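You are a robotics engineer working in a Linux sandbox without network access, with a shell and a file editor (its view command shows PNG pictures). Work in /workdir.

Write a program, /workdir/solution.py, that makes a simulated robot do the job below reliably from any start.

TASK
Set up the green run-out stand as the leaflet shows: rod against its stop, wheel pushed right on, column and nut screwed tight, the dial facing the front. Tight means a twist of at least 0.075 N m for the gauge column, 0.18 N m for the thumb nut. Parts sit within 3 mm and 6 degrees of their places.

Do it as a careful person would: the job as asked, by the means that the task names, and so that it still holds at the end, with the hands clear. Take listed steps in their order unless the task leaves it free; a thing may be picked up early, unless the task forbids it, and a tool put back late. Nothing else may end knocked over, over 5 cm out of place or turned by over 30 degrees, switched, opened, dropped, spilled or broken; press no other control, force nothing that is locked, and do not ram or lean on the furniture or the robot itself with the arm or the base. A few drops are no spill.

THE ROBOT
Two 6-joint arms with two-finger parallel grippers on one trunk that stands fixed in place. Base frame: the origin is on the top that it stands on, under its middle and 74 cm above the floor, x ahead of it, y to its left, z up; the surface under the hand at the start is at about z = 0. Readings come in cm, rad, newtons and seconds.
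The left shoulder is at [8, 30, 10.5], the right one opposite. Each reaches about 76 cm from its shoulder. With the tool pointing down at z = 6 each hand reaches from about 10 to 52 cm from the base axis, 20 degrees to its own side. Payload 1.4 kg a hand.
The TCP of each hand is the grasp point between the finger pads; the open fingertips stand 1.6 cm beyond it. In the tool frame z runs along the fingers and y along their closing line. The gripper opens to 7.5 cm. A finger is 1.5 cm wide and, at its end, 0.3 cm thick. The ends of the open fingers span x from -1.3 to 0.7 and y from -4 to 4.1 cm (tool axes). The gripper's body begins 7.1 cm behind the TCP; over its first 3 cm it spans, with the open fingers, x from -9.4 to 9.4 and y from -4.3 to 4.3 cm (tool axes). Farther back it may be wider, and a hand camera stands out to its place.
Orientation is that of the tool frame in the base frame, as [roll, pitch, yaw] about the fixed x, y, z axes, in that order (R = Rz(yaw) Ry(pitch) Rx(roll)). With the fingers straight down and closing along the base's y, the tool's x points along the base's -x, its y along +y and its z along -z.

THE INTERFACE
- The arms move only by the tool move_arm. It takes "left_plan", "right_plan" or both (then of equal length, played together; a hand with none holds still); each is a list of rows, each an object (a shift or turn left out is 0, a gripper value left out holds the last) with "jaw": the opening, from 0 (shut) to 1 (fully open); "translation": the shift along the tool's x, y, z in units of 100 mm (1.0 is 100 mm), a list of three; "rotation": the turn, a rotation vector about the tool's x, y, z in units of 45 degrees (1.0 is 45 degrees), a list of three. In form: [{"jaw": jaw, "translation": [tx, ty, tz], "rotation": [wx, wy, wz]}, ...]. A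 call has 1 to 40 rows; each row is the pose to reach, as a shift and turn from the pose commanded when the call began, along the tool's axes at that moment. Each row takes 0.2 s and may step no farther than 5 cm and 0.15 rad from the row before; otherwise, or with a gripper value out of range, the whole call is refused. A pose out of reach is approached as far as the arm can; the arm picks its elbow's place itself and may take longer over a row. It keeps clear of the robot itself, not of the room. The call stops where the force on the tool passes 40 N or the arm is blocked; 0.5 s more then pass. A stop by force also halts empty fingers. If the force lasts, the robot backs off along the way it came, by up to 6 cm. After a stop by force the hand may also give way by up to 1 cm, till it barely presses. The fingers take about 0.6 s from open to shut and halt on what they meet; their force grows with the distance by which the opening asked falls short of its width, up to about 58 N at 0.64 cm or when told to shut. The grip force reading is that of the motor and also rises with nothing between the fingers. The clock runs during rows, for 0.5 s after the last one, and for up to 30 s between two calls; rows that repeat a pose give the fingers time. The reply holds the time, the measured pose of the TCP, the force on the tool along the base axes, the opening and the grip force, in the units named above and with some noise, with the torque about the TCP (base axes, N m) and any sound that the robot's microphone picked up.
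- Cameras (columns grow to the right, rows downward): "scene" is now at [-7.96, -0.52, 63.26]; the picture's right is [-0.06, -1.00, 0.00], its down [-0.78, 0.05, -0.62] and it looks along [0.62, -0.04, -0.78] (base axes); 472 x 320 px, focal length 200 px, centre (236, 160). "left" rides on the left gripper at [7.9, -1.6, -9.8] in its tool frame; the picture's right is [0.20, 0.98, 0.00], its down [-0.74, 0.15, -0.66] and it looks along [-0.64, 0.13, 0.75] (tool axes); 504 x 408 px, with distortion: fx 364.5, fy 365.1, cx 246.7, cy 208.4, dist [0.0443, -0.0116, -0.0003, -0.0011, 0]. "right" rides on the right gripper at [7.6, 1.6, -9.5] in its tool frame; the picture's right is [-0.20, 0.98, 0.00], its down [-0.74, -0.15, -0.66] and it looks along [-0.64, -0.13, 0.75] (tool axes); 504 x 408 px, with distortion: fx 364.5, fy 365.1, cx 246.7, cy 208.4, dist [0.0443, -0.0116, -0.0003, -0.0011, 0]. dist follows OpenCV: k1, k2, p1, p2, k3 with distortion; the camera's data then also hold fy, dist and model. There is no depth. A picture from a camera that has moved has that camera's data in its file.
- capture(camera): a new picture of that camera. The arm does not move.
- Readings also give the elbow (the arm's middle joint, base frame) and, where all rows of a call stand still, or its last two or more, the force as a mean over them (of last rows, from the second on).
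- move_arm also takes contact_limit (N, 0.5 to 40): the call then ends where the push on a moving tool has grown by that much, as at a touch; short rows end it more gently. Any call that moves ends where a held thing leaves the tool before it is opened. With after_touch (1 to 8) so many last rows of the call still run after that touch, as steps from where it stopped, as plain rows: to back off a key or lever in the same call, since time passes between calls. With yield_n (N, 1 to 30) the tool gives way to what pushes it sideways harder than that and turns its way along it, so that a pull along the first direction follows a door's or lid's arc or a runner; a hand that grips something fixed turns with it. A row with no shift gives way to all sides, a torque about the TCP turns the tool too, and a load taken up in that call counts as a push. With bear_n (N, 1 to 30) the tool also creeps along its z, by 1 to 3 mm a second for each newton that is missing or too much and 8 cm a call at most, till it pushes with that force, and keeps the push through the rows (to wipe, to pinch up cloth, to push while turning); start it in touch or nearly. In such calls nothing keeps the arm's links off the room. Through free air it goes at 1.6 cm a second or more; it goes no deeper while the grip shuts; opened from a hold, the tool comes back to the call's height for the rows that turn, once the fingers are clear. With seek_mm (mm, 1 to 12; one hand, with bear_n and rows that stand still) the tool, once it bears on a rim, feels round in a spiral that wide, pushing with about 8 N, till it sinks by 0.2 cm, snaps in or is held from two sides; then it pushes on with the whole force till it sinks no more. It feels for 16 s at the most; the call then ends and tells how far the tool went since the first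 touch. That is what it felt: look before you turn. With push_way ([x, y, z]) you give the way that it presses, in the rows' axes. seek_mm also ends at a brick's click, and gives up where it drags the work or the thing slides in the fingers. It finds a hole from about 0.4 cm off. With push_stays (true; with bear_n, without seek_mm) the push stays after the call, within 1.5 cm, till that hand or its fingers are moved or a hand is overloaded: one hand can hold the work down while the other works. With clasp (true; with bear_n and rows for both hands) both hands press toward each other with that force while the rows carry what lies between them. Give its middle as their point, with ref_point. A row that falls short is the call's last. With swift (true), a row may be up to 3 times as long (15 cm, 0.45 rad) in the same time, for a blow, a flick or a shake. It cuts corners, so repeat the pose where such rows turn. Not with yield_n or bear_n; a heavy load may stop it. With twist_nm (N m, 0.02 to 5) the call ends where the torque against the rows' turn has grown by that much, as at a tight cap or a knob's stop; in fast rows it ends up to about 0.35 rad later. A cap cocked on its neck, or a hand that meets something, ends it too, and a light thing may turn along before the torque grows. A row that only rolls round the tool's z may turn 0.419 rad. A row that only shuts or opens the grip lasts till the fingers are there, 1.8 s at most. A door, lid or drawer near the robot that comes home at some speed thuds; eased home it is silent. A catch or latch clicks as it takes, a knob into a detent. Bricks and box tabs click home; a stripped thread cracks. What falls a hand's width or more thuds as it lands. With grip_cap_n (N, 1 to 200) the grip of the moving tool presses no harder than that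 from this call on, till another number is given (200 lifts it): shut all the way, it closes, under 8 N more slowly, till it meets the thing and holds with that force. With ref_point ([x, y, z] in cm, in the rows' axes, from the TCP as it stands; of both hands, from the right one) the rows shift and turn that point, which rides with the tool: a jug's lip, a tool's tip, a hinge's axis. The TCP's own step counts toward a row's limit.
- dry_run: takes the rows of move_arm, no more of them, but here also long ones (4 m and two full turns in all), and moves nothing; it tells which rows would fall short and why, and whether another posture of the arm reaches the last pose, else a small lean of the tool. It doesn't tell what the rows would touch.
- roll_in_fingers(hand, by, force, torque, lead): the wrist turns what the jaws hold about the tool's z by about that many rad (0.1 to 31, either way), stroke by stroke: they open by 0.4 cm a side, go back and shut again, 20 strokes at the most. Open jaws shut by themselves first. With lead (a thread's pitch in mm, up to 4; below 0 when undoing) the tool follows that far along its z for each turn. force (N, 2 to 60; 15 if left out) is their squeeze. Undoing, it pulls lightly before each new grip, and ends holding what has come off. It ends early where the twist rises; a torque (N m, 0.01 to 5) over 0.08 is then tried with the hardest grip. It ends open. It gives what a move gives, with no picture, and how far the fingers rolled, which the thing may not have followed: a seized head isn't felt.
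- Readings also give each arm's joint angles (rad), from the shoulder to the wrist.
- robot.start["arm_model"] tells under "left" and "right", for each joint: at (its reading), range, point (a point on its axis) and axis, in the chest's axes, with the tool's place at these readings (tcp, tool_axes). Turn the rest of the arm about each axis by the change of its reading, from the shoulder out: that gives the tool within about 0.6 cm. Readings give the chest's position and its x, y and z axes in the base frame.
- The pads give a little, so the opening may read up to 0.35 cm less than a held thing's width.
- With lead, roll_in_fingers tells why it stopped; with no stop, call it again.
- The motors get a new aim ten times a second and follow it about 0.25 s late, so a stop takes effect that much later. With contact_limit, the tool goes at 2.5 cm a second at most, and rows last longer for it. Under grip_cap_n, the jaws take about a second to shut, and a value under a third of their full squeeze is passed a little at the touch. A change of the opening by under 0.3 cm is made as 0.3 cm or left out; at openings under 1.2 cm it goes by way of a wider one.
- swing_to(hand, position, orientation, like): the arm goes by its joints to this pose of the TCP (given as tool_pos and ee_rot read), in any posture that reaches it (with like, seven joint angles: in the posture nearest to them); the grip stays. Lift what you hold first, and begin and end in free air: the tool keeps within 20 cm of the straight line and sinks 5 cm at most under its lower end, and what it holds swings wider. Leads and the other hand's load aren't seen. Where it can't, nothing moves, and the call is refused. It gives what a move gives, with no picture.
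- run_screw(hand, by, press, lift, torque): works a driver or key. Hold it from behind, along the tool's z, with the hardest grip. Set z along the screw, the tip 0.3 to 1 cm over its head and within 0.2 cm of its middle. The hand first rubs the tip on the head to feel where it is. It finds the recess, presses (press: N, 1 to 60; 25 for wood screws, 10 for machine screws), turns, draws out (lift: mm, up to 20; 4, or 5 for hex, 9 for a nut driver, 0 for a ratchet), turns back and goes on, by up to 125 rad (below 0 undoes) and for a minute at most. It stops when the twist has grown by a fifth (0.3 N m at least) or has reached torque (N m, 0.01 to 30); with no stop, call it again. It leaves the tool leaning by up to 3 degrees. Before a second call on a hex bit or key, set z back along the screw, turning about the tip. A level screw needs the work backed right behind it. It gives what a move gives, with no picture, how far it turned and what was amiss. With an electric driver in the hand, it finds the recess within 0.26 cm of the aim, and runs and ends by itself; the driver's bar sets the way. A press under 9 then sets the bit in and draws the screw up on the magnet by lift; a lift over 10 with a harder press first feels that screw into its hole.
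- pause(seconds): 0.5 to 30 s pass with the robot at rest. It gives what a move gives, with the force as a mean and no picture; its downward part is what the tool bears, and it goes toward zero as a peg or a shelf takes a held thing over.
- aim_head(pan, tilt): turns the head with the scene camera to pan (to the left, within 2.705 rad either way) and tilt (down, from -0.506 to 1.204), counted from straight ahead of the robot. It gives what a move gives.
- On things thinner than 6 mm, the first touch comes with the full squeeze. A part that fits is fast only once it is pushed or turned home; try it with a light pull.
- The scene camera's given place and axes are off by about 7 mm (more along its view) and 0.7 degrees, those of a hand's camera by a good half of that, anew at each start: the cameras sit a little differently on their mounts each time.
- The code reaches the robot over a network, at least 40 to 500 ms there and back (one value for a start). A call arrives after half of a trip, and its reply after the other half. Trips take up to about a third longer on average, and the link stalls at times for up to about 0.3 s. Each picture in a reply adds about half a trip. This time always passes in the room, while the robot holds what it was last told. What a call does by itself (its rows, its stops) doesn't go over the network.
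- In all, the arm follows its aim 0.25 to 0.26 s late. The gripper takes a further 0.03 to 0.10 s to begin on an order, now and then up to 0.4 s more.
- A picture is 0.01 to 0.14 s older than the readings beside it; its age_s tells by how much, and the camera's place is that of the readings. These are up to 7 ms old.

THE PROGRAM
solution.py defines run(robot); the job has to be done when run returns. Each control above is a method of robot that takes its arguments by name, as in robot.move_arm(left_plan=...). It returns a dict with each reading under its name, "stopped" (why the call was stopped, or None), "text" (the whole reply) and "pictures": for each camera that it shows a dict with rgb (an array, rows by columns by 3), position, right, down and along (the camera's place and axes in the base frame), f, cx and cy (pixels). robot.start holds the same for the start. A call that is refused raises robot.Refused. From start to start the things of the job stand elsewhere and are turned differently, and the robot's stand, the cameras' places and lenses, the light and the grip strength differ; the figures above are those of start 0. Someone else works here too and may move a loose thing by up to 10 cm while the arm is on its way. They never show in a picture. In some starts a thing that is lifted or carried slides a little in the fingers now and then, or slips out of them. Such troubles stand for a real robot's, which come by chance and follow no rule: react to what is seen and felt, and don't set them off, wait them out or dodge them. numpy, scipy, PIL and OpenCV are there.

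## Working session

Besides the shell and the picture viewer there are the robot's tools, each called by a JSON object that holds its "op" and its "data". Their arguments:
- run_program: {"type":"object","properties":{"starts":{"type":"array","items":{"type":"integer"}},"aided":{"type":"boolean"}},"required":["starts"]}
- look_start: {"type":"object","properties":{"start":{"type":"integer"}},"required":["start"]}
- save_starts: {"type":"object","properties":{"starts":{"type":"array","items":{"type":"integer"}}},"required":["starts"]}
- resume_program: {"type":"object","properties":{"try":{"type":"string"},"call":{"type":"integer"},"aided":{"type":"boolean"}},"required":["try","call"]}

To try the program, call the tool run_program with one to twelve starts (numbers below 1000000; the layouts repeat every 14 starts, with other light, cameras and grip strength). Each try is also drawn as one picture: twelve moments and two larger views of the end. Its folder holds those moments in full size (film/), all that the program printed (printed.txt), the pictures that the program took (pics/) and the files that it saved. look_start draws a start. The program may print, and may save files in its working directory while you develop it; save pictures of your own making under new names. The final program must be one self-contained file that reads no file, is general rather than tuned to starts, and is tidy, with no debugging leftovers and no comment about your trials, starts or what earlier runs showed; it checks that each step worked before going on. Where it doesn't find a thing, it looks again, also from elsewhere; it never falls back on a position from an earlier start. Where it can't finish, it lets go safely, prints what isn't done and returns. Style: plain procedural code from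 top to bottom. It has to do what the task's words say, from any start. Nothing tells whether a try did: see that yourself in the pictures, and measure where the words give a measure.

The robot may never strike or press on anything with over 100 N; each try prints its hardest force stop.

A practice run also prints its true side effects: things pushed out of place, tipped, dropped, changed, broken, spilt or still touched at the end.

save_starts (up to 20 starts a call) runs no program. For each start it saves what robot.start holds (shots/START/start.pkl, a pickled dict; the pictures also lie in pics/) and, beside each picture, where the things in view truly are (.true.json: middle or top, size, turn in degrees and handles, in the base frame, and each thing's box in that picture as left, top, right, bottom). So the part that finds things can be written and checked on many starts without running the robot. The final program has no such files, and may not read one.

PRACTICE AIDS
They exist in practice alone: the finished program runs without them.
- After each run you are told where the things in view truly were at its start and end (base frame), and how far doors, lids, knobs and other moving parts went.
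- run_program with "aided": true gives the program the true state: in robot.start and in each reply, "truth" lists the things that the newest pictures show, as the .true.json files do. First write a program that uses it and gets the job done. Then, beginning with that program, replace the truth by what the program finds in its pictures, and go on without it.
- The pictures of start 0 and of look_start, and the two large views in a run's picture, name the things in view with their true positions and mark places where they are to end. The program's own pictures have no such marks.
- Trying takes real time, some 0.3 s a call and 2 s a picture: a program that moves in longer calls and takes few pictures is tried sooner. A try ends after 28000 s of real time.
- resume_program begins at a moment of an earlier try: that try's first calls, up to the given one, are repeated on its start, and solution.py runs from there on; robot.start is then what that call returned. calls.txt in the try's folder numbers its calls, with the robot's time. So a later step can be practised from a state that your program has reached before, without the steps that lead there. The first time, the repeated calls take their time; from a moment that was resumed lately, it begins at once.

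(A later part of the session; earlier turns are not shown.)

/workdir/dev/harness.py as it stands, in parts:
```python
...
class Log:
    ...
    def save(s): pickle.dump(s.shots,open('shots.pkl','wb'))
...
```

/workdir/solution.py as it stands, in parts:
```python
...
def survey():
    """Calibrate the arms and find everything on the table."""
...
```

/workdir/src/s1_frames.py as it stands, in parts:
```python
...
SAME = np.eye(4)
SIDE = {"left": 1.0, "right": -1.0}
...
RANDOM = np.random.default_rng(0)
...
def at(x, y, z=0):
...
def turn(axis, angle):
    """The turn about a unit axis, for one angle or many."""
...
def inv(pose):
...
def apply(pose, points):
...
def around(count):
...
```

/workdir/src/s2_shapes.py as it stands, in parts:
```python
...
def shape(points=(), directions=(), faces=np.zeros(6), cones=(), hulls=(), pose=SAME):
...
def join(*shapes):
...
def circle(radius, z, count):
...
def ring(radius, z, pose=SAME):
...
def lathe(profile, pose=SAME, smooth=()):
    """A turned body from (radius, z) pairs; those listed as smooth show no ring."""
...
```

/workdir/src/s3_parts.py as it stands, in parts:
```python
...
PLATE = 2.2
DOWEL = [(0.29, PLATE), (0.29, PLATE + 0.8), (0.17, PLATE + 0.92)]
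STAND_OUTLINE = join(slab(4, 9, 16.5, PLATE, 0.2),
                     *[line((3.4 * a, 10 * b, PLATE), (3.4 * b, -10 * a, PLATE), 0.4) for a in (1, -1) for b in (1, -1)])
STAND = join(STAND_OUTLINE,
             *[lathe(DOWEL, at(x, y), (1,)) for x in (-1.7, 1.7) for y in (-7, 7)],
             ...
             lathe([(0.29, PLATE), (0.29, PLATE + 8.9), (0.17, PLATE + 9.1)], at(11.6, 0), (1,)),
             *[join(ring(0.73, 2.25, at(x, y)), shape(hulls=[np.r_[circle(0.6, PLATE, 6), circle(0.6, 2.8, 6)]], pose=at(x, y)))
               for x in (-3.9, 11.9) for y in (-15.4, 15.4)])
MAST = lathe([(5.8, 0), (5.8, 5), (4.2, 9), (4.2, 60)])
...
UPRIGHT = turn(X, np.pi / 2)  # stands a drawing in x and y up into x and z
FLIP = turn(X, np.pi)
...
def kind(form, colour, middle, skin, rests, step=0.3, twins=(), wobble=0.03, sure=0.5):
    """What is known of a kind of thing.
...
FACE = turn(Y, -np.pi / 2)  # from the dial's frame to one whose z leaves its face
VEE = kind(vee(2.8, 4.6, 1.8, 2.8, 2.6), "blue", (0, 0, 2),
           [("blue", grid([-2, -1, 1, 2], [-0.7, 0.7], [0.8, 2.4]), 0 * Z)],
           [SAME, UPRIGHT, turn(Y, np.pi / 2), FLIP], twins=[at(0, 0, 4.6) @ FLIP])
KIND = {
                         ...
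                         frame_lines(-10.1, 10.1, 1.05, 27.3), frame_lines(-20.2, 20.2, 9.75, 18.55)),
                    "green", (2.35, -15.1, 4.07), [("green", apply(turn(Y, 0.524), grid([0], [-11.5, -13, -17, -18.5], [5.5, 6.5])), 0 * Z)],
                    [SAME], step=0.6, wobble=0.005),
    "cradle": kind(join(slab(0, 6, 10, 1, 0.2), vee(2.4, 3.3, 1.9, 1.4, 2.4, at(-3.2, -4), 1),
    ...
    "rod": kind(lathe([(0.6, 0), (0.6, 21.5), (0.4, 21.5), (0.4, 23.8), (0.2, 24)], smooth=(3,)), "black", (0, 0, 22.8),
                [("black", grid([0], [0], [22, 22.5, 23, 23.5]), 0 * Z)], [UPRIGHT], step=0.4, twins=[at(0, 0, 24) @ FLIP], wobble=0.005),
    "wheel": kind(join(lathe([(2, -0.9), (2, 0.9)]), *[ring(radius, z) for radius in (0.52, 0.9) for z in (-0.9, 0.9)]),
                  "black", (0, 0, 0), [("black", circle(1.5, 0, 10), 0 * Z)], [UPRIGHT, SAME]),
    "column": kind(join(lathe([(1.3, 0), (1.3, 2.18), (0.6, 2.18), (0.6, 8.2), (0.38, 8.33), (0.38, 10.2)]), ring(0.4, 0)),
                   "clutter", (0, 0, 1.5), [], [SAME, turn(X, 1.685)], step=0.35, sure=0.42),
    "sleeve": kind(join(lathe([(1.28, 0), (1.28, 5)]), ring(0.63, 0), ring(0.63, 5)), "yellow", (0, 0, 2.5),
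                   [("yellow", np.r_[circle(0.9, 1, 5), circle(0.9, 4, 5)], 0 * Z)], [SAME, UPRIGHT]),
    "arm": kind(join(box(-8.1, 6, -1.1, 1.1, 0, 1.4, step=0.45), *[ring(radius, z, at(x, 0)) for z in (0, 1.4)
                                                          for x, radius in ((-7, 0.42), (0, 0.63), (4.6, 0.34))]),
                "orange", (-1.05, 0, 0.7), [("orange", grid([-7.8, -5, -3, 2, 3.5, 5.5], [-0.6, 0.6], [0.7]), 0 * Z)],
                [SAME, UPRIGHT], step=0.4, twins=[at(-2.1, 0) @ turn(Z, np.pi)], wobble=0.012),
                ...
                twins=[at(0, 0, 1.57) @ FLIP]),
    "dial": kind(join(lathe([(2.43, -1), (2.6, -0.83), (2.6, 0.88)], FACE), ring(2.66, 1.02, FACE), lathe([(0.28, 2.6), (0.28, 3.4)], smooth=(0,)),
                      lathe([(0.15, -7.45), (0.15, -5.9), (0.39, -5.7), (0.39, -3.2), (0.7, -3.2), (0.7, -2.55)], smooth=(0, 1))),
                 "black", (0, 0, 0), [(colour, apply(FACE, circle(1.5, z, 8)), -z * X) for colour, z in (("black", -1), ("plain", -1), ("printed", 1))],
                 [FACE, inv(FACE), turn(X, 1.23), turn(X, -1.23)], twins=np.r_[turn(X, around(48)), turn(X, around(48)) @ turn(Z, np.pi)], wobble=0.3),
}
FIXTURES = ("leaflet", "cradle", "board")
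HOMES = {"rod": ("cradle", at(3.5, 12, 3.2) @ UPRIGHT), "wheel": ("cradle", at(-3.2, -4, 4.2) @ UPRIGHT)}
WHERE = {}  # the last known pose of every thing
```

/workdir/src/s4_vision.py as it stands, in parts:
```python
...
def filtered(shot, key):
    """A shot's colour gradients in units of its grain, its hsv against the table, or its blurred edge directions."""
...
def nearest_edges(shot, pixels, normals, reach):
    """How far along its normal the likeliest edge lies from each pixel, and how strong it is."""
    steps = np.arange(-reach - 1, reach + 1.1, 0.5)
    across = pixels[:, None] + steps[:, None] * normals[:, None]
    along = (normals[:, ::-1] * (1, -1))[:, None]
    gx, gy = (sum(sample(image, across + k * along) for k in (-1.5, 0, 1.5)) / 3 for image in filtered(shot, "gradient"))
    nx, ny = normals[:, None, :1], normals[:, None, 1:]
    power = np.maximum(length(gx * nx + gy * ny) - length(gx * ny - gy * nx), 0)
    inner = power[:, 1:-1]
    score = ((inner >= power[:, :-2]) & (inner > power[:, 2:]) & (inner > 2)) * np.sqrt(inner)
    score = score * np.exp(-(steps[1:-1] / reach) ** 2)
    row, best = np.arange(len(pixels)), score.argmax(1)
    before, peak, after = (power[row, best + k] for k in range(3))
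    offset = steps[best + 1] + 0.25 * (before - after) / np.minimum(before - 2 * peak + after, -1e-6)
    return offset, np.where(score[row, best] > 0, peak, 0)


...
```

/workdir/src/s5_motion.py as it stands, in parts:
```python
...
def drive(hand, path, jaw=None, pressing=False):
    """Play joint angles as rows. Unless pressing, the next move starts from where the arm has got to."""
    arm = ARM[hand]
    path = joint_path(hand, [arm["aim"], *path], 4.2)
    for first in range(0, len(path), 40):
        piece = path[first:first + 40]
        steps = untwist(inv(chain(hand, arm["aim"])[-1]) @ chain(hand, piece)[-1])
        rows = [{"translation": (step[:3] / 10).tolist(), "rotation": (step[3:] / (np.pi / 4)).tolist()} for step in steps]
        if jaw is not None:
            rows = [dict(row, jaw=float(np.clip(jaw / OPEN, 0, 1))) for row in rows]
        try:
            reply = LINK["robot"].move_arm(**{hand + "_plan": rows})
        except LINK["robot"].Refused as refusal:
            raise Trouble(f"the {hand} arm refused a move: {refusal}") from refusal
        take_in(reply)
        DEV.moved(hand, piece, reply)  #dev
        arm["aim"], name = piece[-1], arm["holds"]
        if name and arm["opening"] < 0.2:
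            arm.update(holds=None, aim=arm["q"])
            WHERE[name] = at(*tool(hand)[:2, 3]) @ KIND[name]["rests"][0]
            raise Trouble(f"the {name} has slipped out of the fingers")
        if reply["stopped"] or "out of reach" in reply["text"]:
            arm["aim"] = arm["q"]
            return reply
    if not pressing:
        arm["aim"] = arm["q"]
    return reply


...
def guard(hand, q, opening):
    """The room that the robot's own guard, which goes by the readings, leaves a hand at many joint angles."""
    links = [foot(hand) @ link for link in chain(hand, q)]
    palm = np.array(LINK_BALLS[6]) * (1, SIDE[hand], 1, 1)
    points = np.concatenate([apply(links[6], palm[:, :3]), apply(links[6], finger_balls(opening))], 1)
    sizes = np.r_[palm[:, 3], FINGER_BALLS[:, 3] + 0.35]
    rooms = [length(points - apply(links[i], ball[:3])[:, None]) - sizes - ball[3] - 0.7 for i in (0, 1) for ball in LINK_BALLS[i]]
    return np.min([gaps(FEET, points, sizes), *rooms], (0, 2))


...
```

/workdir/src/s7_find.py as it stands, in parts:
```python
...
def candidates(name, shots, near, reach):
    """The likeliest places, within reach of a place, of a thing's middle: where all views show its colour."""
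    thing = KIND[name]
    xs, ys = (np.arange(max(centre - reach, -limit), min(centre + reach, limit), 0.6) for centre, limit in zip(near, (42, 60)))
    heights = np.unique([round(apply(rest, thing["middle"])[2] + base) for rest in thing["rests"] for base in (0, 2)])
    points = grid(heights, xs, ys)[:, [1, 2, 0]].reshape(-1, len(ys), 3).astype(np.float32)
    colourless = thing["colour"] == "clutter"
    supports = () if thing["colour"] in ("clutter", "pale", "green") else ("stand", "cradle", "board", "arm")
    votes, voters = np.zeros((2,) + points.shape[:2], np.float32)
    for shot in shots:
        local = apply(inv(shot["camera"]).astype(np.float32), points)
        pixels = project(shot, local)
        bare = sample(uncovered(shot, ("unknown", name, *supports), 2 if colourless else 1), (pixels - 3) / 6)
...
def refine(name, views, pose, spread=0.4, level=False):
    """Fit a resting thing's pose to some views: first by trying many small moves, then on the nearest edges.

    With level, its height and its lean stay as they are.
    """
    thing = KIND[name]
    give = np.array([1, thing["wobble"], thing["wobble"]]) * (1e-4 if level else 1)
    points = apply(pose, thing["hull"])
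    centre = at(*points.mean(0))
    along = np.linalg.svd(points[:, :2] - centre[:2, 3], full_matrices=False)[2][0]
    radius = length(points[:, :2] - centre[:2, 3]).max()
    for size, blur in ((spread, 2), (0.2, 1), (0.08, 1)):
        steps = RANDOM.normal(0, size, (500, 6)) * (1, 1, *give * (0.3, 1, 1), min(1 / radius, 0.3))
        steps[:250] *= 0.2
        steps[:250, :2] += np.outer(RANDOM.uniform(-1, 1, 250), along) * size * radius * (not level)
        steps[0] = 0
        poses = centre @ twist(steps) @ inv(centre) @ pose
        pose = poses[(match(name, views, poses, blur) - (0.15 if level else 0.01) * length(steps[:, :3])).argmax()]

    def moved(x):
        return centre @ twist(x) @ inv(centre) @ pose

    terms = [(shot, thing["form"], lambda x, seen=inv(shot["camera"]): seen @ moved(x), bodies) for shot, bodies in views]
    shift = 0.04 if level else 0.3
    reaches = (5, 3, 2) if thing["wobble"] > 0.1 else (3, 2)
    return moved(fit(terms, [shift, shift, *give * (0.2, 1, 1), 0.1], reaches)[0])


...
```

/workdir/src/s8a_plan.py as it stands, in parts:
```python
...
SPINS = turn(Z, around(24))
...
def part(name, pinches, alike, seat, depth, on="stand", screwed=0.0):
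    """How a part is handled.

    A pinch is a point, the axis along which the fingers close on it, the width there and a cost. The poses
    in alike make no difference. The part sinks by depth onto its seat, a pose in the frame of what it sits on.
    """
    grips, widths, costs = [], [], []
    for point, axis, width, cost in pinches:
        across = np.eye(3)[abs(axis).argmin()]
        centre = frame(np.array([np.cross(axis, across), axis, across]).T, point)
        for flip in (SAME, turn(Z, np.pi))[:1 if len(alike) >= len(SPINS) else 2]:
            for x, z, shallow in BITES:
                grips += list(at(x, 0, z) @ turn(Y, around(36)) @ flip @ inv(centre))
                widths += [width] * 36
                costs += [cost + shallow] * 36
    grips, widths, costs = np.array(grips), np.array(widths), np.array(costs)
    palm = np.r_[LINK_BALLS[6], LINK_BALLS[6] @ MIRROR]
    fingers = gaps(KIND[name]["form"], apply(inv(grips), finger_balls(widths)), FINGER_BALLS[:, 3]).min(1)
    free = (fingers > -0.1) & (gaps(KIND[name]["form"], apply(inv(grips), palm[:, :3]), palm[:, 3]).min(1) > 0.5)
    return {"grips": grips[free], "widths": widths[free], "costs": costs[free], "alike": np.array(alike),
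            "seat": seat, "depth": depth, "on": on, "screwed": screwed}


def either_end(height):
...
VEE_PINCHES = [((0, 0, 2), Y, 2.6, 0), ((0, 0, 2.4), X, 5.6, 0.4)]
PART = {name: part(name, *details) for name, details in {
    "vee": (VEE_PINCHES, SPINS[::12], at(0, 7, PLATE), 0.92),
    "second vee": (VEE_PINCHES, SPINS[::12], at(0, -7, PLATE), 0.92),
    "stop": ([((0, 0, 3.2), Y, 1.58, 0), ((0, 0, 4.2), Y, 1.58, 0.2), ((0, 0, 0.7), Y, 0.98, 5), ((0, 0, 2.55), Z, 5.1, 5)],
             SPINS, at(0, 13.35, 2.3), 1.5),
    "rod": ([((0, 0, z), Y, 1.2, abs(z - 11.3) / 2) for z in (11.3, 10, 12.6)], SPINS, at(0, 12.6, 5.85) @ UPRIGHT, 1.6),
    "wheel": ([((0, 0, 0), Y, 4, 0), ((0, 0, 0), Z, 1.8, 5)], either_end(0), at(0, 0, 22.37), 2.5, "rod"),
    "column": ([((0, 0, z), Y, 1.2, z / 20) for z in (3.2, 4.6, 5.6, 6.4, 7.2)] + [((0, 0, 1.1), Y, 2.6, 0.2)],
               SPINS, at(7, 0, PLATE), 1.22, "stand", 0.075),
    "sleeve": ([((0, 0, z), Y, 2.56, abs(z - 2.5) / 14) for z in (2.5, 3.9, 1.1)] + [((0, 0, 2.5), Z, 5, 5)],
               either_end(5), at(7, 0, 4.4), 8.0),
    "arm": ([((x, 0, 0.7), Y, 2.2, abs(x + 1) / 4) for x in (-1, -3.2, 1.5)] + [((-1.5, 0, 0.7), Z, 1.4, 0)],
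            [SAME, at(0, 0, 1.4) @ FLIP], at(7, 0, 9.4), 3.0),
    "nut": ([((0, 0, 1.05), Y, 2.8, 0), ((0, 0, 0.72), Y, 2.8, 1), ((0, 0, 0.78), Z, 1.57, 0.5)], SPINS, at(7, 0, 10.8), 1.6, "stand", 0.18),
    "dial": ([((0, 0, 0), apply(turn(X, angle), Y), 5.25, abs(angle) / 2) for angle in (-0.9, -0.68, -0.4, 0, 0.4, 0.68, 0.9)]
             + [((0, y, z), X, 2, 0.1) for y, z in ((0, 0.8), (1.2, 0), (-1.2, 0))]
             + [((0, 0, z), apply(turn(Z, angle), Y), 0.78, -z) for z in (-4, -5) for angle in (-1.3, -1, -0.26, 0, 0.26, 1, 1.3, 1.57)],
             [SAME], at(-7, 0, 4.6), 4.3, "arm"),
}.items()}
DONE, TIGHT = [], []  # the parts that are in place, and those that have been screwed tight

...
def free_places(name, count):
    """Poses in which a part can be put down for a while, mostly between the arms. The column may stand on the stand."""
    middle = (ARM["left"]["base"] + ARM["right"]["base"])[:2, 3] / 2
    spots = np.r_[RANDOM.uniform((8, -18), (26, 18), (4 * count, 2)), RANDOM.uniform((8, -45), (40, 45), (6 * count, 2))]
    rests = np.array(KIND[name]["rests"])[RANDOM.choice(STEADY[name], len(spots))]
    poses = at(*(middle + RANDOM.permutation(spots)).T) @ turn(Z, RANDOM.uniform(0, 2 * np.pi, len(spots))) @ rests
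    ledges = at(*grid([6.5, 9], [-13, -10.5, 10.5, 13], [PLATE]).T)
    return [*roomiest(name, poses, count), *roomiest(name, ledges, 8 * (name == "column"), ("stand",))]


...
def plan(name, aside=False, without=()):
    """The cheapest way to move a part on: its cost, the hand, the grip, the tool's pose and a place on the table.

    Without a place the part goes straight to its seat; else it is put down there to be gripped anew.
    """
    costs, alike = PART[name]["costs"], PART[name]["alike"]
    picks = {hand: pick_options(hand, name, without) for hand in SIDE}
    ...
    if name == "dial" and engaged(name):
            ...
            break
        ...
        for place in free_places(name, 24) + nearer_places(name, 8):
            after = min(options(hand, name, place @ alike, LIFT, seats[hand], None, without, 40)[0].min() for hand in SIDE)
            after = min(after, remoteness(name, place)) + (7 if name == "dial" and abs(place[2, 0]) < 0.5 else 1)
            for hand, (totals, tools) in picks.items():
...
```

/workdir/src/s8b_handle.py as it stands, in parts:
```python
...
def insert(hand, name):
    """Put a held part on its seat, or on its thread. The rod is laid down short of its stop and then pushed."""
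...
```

```bash
cd /workdir && cat > tmp/e5.py <<'E'
import sys,re; sys.path.insert(0,'tmp'); from sub import sub
sub('s3','''PLATE), 0.4) for a in (1, -1) for b in (1, -1)])''','''PLATE), 0.4)
                       for a in (1, -1) for b in (1, -1)])''')
sub('s3','''             *[join(ring(0.73, 2.25, at(x, y)), shape(hulls=[np.r_[circle(0.6, PLATE, 6), circle(0.6, 2.8, 6)]], pose=at(x, y)))
''','''             *[join(ring(0.73, 2.25, at(x, y)), shape(hulls=[BOLT_HEAD], pose=at(x, y)))
''')
sub('s3','''STAND_OUTLINE = join(''','''BOLT_HEAD = np.r_[circle(0.6, PLATE, 6), circle(0.6, 2.8, 6)]
STAND_OUTLINE = join(''')
sub('s3','''"green", (2.35, -15.1, 4.07), [("green", apply''','''"green", (2.35, -15.1, 4.07),
                    [("green", apply''')
sub('s3','''0 * Z)], [UPRIGHT], step=0.4, twins''','''0 * Z)],
                [UPRIGHT], step=0.4, twins''')
sub('s3','''(0.38, 10.2)]), ring(0.4, 0)),''','''(0.38, 10.2)]),
                        ring(0.4, 0)),''')
s=open('src/s3_parts.py').read(); a=s.index('    "dial": kind('); b=s.index('}\nFIXTURES')
s=s[:a]+'''    "dial": kind(join(lathe([(2.43, -1), (2.6, -0.83), (2.6, 0.88)], FACE), ring(2.66, 1.02, FACE),
                      lathe([(0.28, 2.6), (0.28, 3.4)], smooth=(0,)), lathe(PLUNGER, smooth=(0, 1))),
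                 "black", (0, 0, 0), [(colour, apply(FACE, circle(1.5, z, 8)), -z * X)
                                      for colour, z in (("black", -1), ("plain", -1), ("printed", 1))],
                 [FACE, inv(FACE), turn(X, 1.23), turn(X, -1.23)],
                 twins=np.r_[turn(X, around(48)), turn(X, around(48)) @ turn(Z, np.pi)], wobble=0.3),
'''+s[b:]
s=s.replace('''VEE = kind(''','''PLUNGER = [(0.15, -7.45), (0.15, -5.9), (0.39, -5.7), (0.39, -3.2), (0.7, -3.2), (0.7, -2.55)]
VEE = kind(''')
s=s.replace('''*[ring(radius, z, at(x, 0)) for z in (0, 1.4)
                                                          for x, radius in ((-7, 0.42), (0, 0.63), (4.6, 0.34))]),''','''
                     *[ring(radius, z, at(x, 0)) for z in (0, 1.4)
                       for x, radius in ((-7, 0.42), (0, 0.63), (4.6, 0.34))]),''').replace('step=0.45), \n','step=0.45),\n')
open('src/s3_parts.py','w').write(s)
sub('s4','''/ 3 for image in filtered(shot, "gradient"))''','''/ 3
              for image in filtered(shot, "gradient"))''')
sub('s5','''.tolist()} for step in steps]''','''.tolist()}
                for step in steps]''')
sub('s5','''- 0.7 for i in (0, 1) for ball''','''- 0.7
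             for i in (0, 1) for ball''')
sub('s7','''0.6) for centre, limit in''','''0.6)
              for centre, limit in''')
sub('s7','''moved(x), bodies) for shot, bodies in views]''','''moved(x), bodies)
             for shot, bodies in views]''')
sub('s8a','''    spots = np.r_[RANDOM.uniform((8, -18), (26, 18), (4 * count, 2)), RANDOM''','''    spots = np.r_[RANDOM.uniform((8, -18), (26, 18), (4 * count, 2)),
                  RANDOM''')
sub('s8a','''40)[0].min() for hand in SIDE)''','''40)[0].min()
                        for hand in SIDE)''')
s=open('src/s8a_plan.py').read(); a=s.index('PART = {'); b=s.index('DONE, TIGHT')
s=s[:a]+'''PART = {
    "vee": part("vee", VEE_PINCHES, SPINS[::12], at(0, 7, PLATE), 0.92),
    "second vee": part("second vee", VEE_PINCHES, SPINS[::12], at(0, -7, PLATE), 0.92),
    "stop": part("stop", [((0, 0, 3.2), Y, 1.58, 0), ((0, 0, 4.2), Y, 1.58, 0.2),
                          ((0, 0, 0.7), Y, 0.98, 5), ((0, 0, 2.55), Z, 5.1, 5)], SPINS, at(0, 13.35, 2.3), 1.5),
    "rod": part("rod", [((0, 0, z), Y, 1.2, abs(z - 11.3) / 2) for z in (11.3, 10, 12.6)],
                SPINS, at(0, 12.6, 5.85) @ UPRIGHT, 1.6),
    "wheel": part("wheel", [((0, 0, 0), Y, 4, 0), ((0, 0, 0), Z, 1.8, 5)], either_end(0), at(0, 0, 22.37), 2.5, "rod"),
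    "column": part("column", [((0, 0, z), Y, 1.2, z / 20) for z in (3.2, 4.6, 5.6, 6.4, 7.2)]
                   + [((0, 0, 1.1), Y, 2.6, 0.2)], SPINS, at(7, 0, PLATE), 1.22, screwed=0.075),
    "sleeve": part("sleeve", [((0, 0, z), Y, 2.56, abs(z - 2.5) / 14) for z in (2.5, 3.9, 1.1)]
                   + [((0, 0, 2.5), Z, 5, 5)], either_end(5), at(7, 0, 4.4), 8.0),
    "arm": part("arm", [((x, 0, 0.7), Y, 2.2, abs(x + 1) / 4) for x in (-1, -3.2, 1.5)] + [((-1.5, 0, 0.7), Z, 1.4, 0)],
                [SAME, at(0, 0, 1.4) @ FLIP], at(7, 0, 9.4), 3.0),
    "nut": part("nut", [((0, 0, 1.05), Y, 2.8, 0), ((0, 0, 0.72), Y, 2.8, 1), ((0, 0, 0.78), Z, 1.57, 0.5)],
                SPINS, at(7, 0, 10.8), 1.6, screwed=0.18),
    "dial": part("dial", DIAL_PINCHES, [SAME], at(-7, 0, 4.6), 4.3, "arm"),
}  # in the order of the leaflet
'''+s[b:]
s=s.replace('''PART = {''','''DIAL_PINCHES = ([((0, 0, 0), apply(turn(X, angle), Y), 5.25, abs(angle) / 2)
                 for angle in (-0.9, -0.68, -0.4, 0, 0.4, 0.68, 0.9)]
                + [((0, y, z), X, 2, 0.1) for y, z in ((0, 0.8), (1.2, 0), (-1.2, 0))]
                + [((0, 0, z), apply(turn(Z, angle), Y), 0.78, -z)
                   for z in (-4, -5) for angle in (-1.3, -1, -0.26, 0, 0.26, 1, 1.3, 1.57)])
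PART = {''')
s=s.replace('''a pose in the frame of what it sits on.
''','''a pose in the frame of what it sits on.
    If it is screwed there, it needs that twist in N m.
''')
open('src/s8a_plan.py','w').write(s)
E
python tmp/e5.py; grep -nE '^.{121,}$' src/s*.py | grep -v '#dev' | cut -c5-; grep -nE '^.{121,}$' src/s8b* src/s9* | grep -v '#dev'; ls src
```

```text
s1_frames.py
s2_shapes.py
s3_parts.py
s4_vision.py
s5_motion.py
s6_calibrate.py
s7_find.py
s8a_plan.py
s8b_handle.py
s9_main.py
```

```bash
cd /workdir && export OMP_NUM_THREADS=1 OPENBLAS_NUM_THREADS=1; cat > tmp/eq.py <<'E'
import glob,pickle,sys,numpy as np
def load(d):
    src=''.join(open(f).read() for f in sorted(glob.glob(d+'/s*.py')))
    g={}; exec(''.join(l for l in src.splitlines(True) if not l.rstrip().endswith('#dev')),g); return g
def flat(x):
    if isinstance(x,dict): return [v for k in x for v in flat(x[k])]
    if isinstance(x,(list,tuple)): return [v for e in x for v in flat(e)]
    if isinstance(x,str) or x is None: return []
    return list(np.nan_to_num(np.ravel(x).astype(float),posinf=1e9))
res=[]
for d in sys.argv[1:]:
    g=load(d); D=pickle.load(open('runs/046_start41/survey.pkl','rb')); g['ARM'].update(D['ARM']); g['WHERE'].update(D['WHERE']); shots=D['shots']
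    for s in shots: s.pop('colours',0); s['images']={}
    r={'KIND':g['KIND'],'PART':g['PART']}
    for n in ('wheel','dial','nut'): r['plan '+n]=g['plan'](n)
    for n in ('column','dial','rod'): r['det '+n]=g['detect'](n,shots)
    r['route']=g['joint_path']('left',g['route']('left',np.array([0.5,0.2,1.5,1.3,1.5,0])),4)
    r['sight']=[g['sight_stand'](shots[8],False),shots[8]['camera']]; g['calibrate']('left'); g['find_mount']('left',shots[:3]); r['arm']=[g['ARM']['left'][k] for k in('errors','mount')]
    g['WHERE']['rod']=g['goal_of']('rod')[0]; r['rec']=g['recognise']('rod',shots)
    res.append({k:np.array(flat(v)) for k,v in r.items()})
for k in res[0]: print(k,len(res[0][k]),res[0][k].shape==res[1][k].shape and abs(res[0][k]-res[1][k]).max())
E
python tmp/eq.py tmp/src_049 src; python build.py final; grep -n "#" solution.py | grep -v "# -----" | cut -c1-170
```

```text
KIND 81382 0.0
PART 211732 0.0
plan wheel 18 0.0
plan dial 34 0.0
plan nut 18 0.0
det column 17 0.0
det dial 17 0.0
det rod 17 0.0
route 42 0.0
sight 17 0.0
arm 34 0.0
rec 17 0.0
2157 lines
96:FLEX = np.array([0, 0.0009, 0.0009, 0.01, 0.015, 0])  # in rad per N m
99:ARM = {}  # for each hand: its calibration, its last readings and what it holds
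178:# A shape holds points on its edges with their directions, cones whose outlines
179:# depend on the viewpoint, and convex solids that hide things and are in the way.
305:# Sections of a finger: z, from x, to x, thickness.
313:# Balls (x, y, z, radius) in the frames of the links; the last ones, in the left tool's frame.
375:FEET = join(*[box(-4, 4, -10.5, 10.5, 0, 6, foot(hand)) for hand in SIDE])  # as the robot's own guard takes them
376:BEHIND_STAND = box(16, 45, -45, 45, 0, 28)  # kept clear until the leaflet has been found
377:UPRIGHT = turn(X, np.pi / 2)  # stands a drawing in x and y up into x and z
406:FACE = turn(Y, -np.pi / 2)  # from the dial's frame to one whose z leaves its face
459:WHERE = {}  # the last known pose of every thing
462:RECENT = []  # the few shots whose filtered images are kept
499:        "yellow": (30, 58, 0.38), "pale": (0, 60, 0.09)}  # from, to, least saturation
650:LINK = {}  # the robot, and the time on its clock
651:STIFFNESS = np.array([80, 80, 80, 15, 10, 10])  # of the joints, in N m per rad
895:# How far an arm's foot, joint zeros and tool may be from what the readings say.
1274:# A grip is the pose of a part in the tool's frame.
1277:CORNERS = [(0.59, 0, 1.6), (-0.45, 0, 1.6), (-9.4, 0, -5.2), (10.7, 0, -8.6)]  # of the fingers and the camera
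1278:# Where on the pads a part may be pinched (x, z), and what that costs.
1280:SPARE, STAND_OFF = 1.4, 4.5  # how much wider than a part the fingers open, and from how far they close in
1282:PITCH = 0.125  # of both threads
1336:}  # in the order of the leaflet
1337:DONE, TIGHT = [], []  # the parts that are in place, and those that have been screwed tight
1429:# The rests in which a part may be left.
1580:CAMERA_SPREAD = np.array([0.3, 0.3, 0.3, 0.006, 0.006, 0.006])  # how far a camera may be from where the joints put it
1957:            break  # it rolls in the fingers, so it is as tight as they can make it
1997:PATIENCE = 5000  # seconds after which no more moves are begun
```

```bash
cd /workdir && wc -l solution.py && grep -n "#dev\|truth\|open(" solution.py | head; python -c "import ast;ast.parse(open('solution.py').read());print('ok')"; cp solution.py tmp/final_a.py; ls runs | tail -5
```

```text
2157 solution.py
165:    """How far the joints are from the nearest limit, as read and in truth, and the wrist from over the foot."""
ok
046_start41
046_start51
047_start41
048_start41
049_start41
```

{"op": "run_program", "data": {"starts": [100,101,102,103]}}

```text
start 100: the program ran to its end; ended at 1816 s after 812 calls; force stops 0; side effects: none; picture: runs/050_start100/film.png
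truly, at the start (base frame, cm): dowelled vee block middle [54.0, 42.7, 2.3], turned 150.0 degrees; dowelled vee block middle [15.8, 49.3, 2.3], turned 4.0 degrees; end stop middle [29.2, -22.0, 3.7], turned -86.0 degrees; test rod middle [39.3, 44.8, 3.2], turned -83.0 degrees; turning wheel middle [33.2, 40.0, 4.2], turned -83.0 degrees; height sleeve middle [31.0, -30.1, 2.5], turned -89.0 degrees; gauge arm middle [43.1, -0.8, 0.7], turned -1.0 degrees; dial gauge middle [37.8, -12.3, 1.0], turned -136.0 degrees; gauge column middle [12.0, -6.7, 0.9], turned 172.0 degrees; thumb nut middle [22.3, -15.1, 0.8], turned -105.0 degrees; gauge board middle [33.2, -21.7, 2.8], turned -86.0 degrees; cradle board middle [35.9, 44.4, 1.6], turned -83.0 degrees; leaflet middle [56.9, 10.6, 13.3], turned -90.0 degrees
truly, at the end (base frame, cm): dowelled vee block middle [25.0, 4.5, 4.5], turned 90.0 degrees; dowelled vee block middle [25.0, 18.5, 4.5], turned -90.0 degrees; end stop middle [25.0, 25.0, 4.9], turned -90.0 degrees; test rod middle [25.0, 12.2, 5.9], turned -90.0 degrees; turning wheel middle [25.0, 1.8, 5.9], turned -89.0 degrees; gauge arm middle [30.9, 11.5, 10.1], turned -90.0 degrees; dial gauge middle [25.0, 11.5, 12.0], turned -92.0 degrees; thumb nut middle [32.0, 11.5, 11.6], turned -85.0 degrees; gauge board middle [33.2, -21.7, 2.8], turned -86.0 degrees; cradle board middle [35.9, 44.4, 1.6], turned -83.0 degrees; leaflet middle [56.9, 10.6, 13.3], turned -90.0 degrees
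The stop has left its socket.
Trying again: the arm has slipped out of the fingers.
The stand is set up.

start 101: the program ran to its end; ended at 1994 s after 979 calls; force stops 0; side effects: none; picture: runs/050_start101/film.png
truly, at the start (base frame, cm): end stop middle [44.4, -34.4, 3.6], turned -121.0 degrees; test rod middle [41.0, 27.9, 3.2], turned -72.0 degrees; turning wheel middle [35.9, 22.0, 4.2], turned -72.0 degrees; height sleeve middle [41.2, -41.9, 2.5], turned 176.0 degrees; cradle board middle [37.7, 26.8, 1.6], turned -72.0 degrees; gauge board middle [46.5, -32.3, 2.8], turned -75.0 degrees; leaflet middle [62.7, -3.5, 13.3], turned -89.0 degrees
truly, at the end (base frame, cm): dowelled vee block middle [30.0, 3.5, 4.5], turned 90.0 degrees; end stop middle [30.0, 10.0, 4.9], turned -57.0 degrees; test rod middle [30.0, -2.8, 5.9], turned -90.0 degrees; height sleeve middle [37.0, -3.5, 6.9], turned -66.0 degrees; gauge column middle [37.0, -3.5, 7.3], turned -131.0 degrees; cradle board middle [37.7, 26.8, 1.6], turned -72.0 degrees
Trying again: the dial does not go in.
Trying again: the dial has slipped out of the fingers.
The stand is set up.

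start 102: the program ran to its end; ended at 2878 s after 1082 calls; force stops 0; side effects: none; picture: runs/050_start102/film.png
truly, at the start (base frame, cm): test rod middle [47.4, 11.9, 3.2], turned -101.0 degrees; leaflet middle [56.4, -28.6, 13.3], turned -88.0 degrees; cradle board middle [44.0, 12.5, 1.6], turned -101.0 degrees
truly, at the end (base frame, cm): dowelled vee block middle [30.0, -30.5, 4.5], turned -90.0 degrees; dowelled vee block middle [30.0, -16.5, 4.5], turned 90.0 degrees; end stop middle [30.0, -10.0, 4.9], turned 55.0 degrees; test rod middle [30.0, -22.8, 5.9], turned -90.0 degrees; turning wheel middle [30.1, -33.2, 5.8], turned -90.0 degrees; height sleeve middle [37.0, -23.5, 6.9], turned 62.0 degrees; gauge arm middle [36.0, -23.5, 10.1], turned -90.0 degrees; dial gauge middle [30.1, -23.5, 12.0], turned -90.0 degrees; gauge column middle [37.0, -23.5, 7.3], turned -50.0 degrees; thumb nut middle [37.0, -23.5, 11.6], turned -49.0 degrees; leaflet middle [56.4, -28.6, 13.3], turned -88.0 degrees; cradle board middle [44.1, 12.5, 1.6], turned -100.0 degrees; gauge board middle [43.0, -58.7, 2.8], turned -109.0 degrees
The stop has left its socket.
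The stop has left its socket.
The stand is set up.

start 103: the program ran to its end; ended at 2151 s after 851 calls; force stops 0; side effects: none; picture: runs/050_start103/film.png
truly, at the start (base frame, cm): dowelled vee block middle [14.7, 16.8, 2.3], turned 3.0 degrees; dowelled vee block middle [18.5, 31.1, 2.3], turned -91.0 degrees; end stop middle [45.1, -21.8, 3.6], turned 141.0 degrees; test rod middle [40.9, 47.1, 3.2], turned -115.0 degrees; height sleeve middle [17.4, -0.7, 2.5], turned -92.0 degrees; gauge arm middle [37.2, -10.2, 0.7], turned 84.0 degrees; dial gauge middle [22.5, -30.9, 1.0], turned 59.0 degrees; gauge column middle [31.1, -19.8, 0.9], turned -64.0 degrees; thumb nut middle [19.3, -7.9, 0.8], turned -92.0 degrees; gauge board middle [47.1, -22.9, 2.8], turned -104.0 degrees; cradle board middle [37.7, 48.5, 1.6], turned -115.0 degrees; leaflet middle [60.0, 5.8, 13.3], turned -93.0 degrees
truly, at the end (base frame, cm): dowelled vee block middle [30.0, 18.5, 4.5], turned -90.0 degrees; dowelled vee block middle [30.0, 4.5, 4.5], turned -90.0 degrees; end stop middle [30.0, 25.0, 4.9], turned -116.0 degrees; test rod middle [30.0, 12.2, 5.9], turned -90.0 degrees; turning wheel middle [30.1, 1.8, 5.8], turned 90.0 degrees; height sleeve middle [37.0, 11.5, 6.9], turned 13.0 degrees; gauge arm middle [36.0, 11.5, 10.1], turned -90.0 degrees; dial gauge middle [30.1, 11.5, 12.0], turned -92.0 degrees; gauge column middle [37.0, 11.5, 7.3], turned -45.0 degrees; thumb nut middle [37.0, 11.5, 11.6], turned -69.0 degrees; gauge board middle [47.0, -22.9, 2.8], turned -103.0 degrees; cradle board middle [37.7, 48.5, 1.6], turned -115.0 degrees; leaflet middle [60.0, 5.8, 13.3], turned -93.0 degrees
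Trying again: the right arm finds no free way.
Trying again: the left hand is held back.
The stop has left its socket.
The stand is set up.
```

```bash
cd /workdir; ls runs/050_start101 | head -20; ls runs/050_start101/pics | tail -5; for s in 100 101 102 103; do echo == $s; cat runs/050_start$s/printed.txt | tail -20; done
```

```text
calls.txt
film
film.png
pics
printed.txt
solution.py
977_right.png
987_right.json
987_right.png
988_left.json
988_left.png
== 100
The stop has left its socket.
Trying again: the arm has slipped out of the fingers.
The stand is set up.
== 101
Trying again: the dial does not go in.
Trying again: the dial has slipped out of the fingers.
The stand is set up.
== 102
The stop has left its socket.
The stop has left its socket.
The stand is set up.
== 103
Trying again: the right arm finds no free way.
Trying again: the left hand is held back.
The stop has left its socket.
The stand is set up.
```

View /workdir/runs/050_start101/film.png

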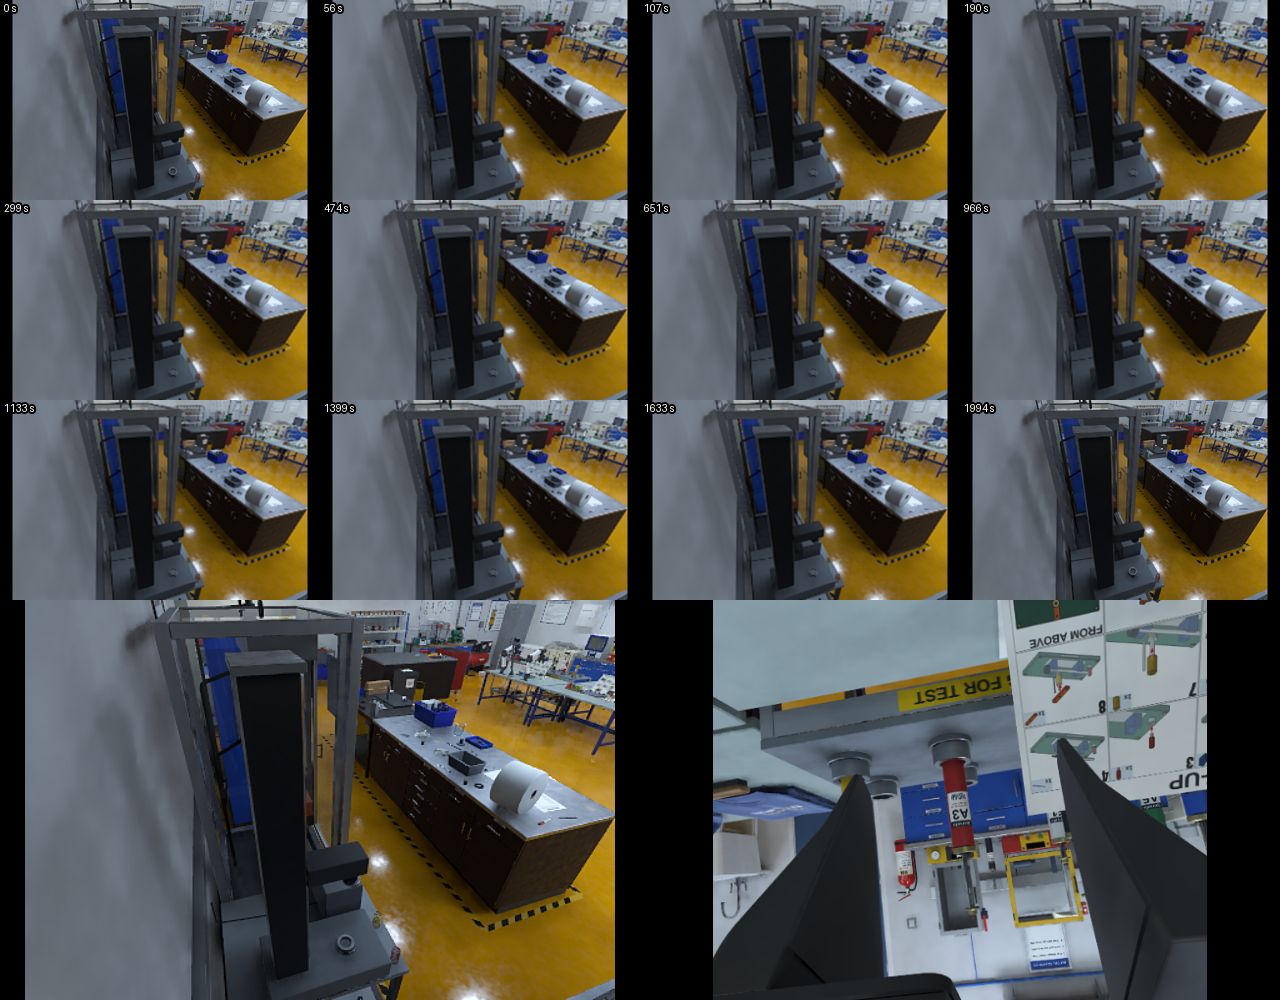

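```bash
cd /workdir && ls runs/050_start101/pics/*.png | sort -t/ -k4 -n | tail -12; tail -22 runs/050_start101/calls.txt | cut -c1-150; ls -la --time-style=full-iso runs/050_start10*/calls.txt runs/050_start10*/solution.py
```

```text
runs/050_start101/pics/988_left.png
runs/050_start101/pics/1007_right.png
runs/050_start101/pics/1009_right.png
runs/050_start101/pics/1012_right.png
runs/050_start101/pics/1020_right.png
runs/050_start101/pics/1021_left.png
runs/050_start101/pics/1028_right.png
runs/050_start101/pics/1030_right.png
runs/050_start101/pics/1033_left.png
runs/050_start101/pics/1035_left.png
runs/050_start101/pics/1038_right.png
runs/050_start101/pics/1040_right.png
958 1926.3 s capture
959 1926.6 s capture
960 1928.2 s move_arm
961 1929.9 s move_arm
962 1931.5 s move_arm
963 1933.6 s move_arm
964 1939.2 s move_arm
965 1944.0 s move_arm
966 1944.1 s capture
967 1948.8 s move_arm
968 1948.9 s capture
969 1966.2 s move_arm
970 1970.3 s move_arm
971 1970.4 s capture
972 1975.7 s move_arm
973 1975.8 s capture
974 1978.9 s move_arm
975 1982.2 s move_arm
976 1982.3 s capture
977 1987.5 s move_arm
978 1987.6 s capture
979 1993.5 s move_arm
-rw-r--r-- 1 agent agent  17134 1970-01-01 00:00:00.000000000 +0000 runs/050_start100/calls.txt
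-rw-r--r-- 1 agent agent 107763 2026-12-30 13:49:53.268391370 +0000 runs/050_start100/solution.py
-rw-r--r-- 1 agent agent  20756 1970-01-01 00:00:00.000000000 +0000 runs/050_start101/calls.txt
-rw-r--r-- 1 agent agent 107763 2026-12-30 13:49:53.275946635 +0000 runs/050_start101/solution.py
-rw-r--r-- 1 agent agent  23174 1970-01-01 00:00:00.000000000 +0000 runs/050_start102/calls.txt
-rw-r--r-- 1 agent agent 107763 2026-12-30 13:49:53.544742282 +0000 runs/050_start102/solution.py
-rw-r--r-- 1 agent agent  18057 1970-01-01 00:00:00.000000000 +0000 runs/050_start103/calls.txt
-rw-r--r-- 1 agent agent 107763 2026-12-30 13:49:47.718609271 +0000 runs/050_start103/solution.py
```

```bash
cd /workdir && cat > tmp/last.py <<'EOF'
import sys, glob, os
from PIL import Image, ImageDraw
run=sys.argv[1]; n=int(sys.argv[2]) if len(sys.argv)>2 else 9
fs=sorted(glob.glob(f'runs/{run}/pics/*.png'), key=lambda f:int(os.path.basename(f).split('_')[0]))[-n:]
cols=3; W,H=504,408
im=Image.new('RGB',(cols*W,((len(fs)+cols-1)//cols)*H))
for i,f in enumerate(fs):
    p=Image.open(f).convert('RGB'); ImageDraw.Draw(p).text((4,4),os.path.basename(f),fill=(255,255,0))
    im.paste(p,((i%cols)*W,(i//cols)*H))
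im.save('tmp/a.png')
EOF
python tmp/last.py 050_start101 9; for s in 100 101 102 103; do python - <<EOF
import glob,os
fs=glob.glob('runs/050_start$s/pics/*.png'); t=[os.path.getmtime(f) for f in fs]
import time
print($s,len(fs),time.ctime(min(t)),time.ctime(max(t)))
EOF
done; ls -ld --time-style=full-iso runs/050_start10*/* | awk '{print $6,$7,$9}'
```

```text
100 142 Thu Jan  1 00:00:00 1970 Thu Jan  1 00:00:00 1970
101 167 Thu Jan  1 00:00:00 1970 Thu Jan  1 00:00:00 1970
102 223 Thu Jan  1 00:00:00 1970 Thu Jan  1 00:00:00 1970
103 149 Thu Jan  1 00:00:00 1970 Thu Jan  1 00:00:00 1970
1970-01-01 00:00:00.000000000 runs/050_start100/calls.txt
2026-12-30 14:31:52.544848529 runs/050_start100/film
1970-01-01 00:00:00.000000000 runs/050_start100/film.png
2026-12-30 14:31:08.143272557 runs/050_start100/pics
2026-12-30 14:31:08.296846663 runs/050_start100/printed.txt
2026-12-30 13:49:53.268391370 runs/050_start100/solution.py
1970-01-01 00:00:00.000000000 runs/050_start101/calls.txt
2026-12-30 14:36:50.876861112 runs/050_start101/film
1970-01-01 00:00:00.000000000 runs/050_start101/film.png
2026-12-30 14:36:01.197100626 runs/050_start101/pics
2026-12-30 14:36:01.348859023 runs/050_start101/printed.txt
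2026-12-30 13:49:53.275946635 runs/050_start101/solution.py
1970-01-01 00:00:00.000000000 runs/050_start102/calls.txt
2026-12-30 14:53:17.908902744 runs/050_start102/film
1970-01-01 00:00:00.000000000 runs/050_start102/film.png
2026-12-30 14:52:15.677288968 runs/050_start102/pics
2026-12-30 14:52:15.820900125 runs/050_start102/printed.txt
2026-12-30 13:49:53.544742282 runs/050_start102/solution.py
1970-01-01 00:00:00.000000000 runs/050_start103/calls.txt
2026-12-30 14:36:51.404861135 runs/050_start103/film
1970-01-01 00:00:00.000000000 runs/050_start103/film.png
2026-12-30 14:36:00.702637392 runs/050_start103/pics
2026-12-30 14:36:00.916859005 runs/050_start103/printed.txt
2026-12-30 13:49:47.718609271 runs/050_start103/solution.py
```

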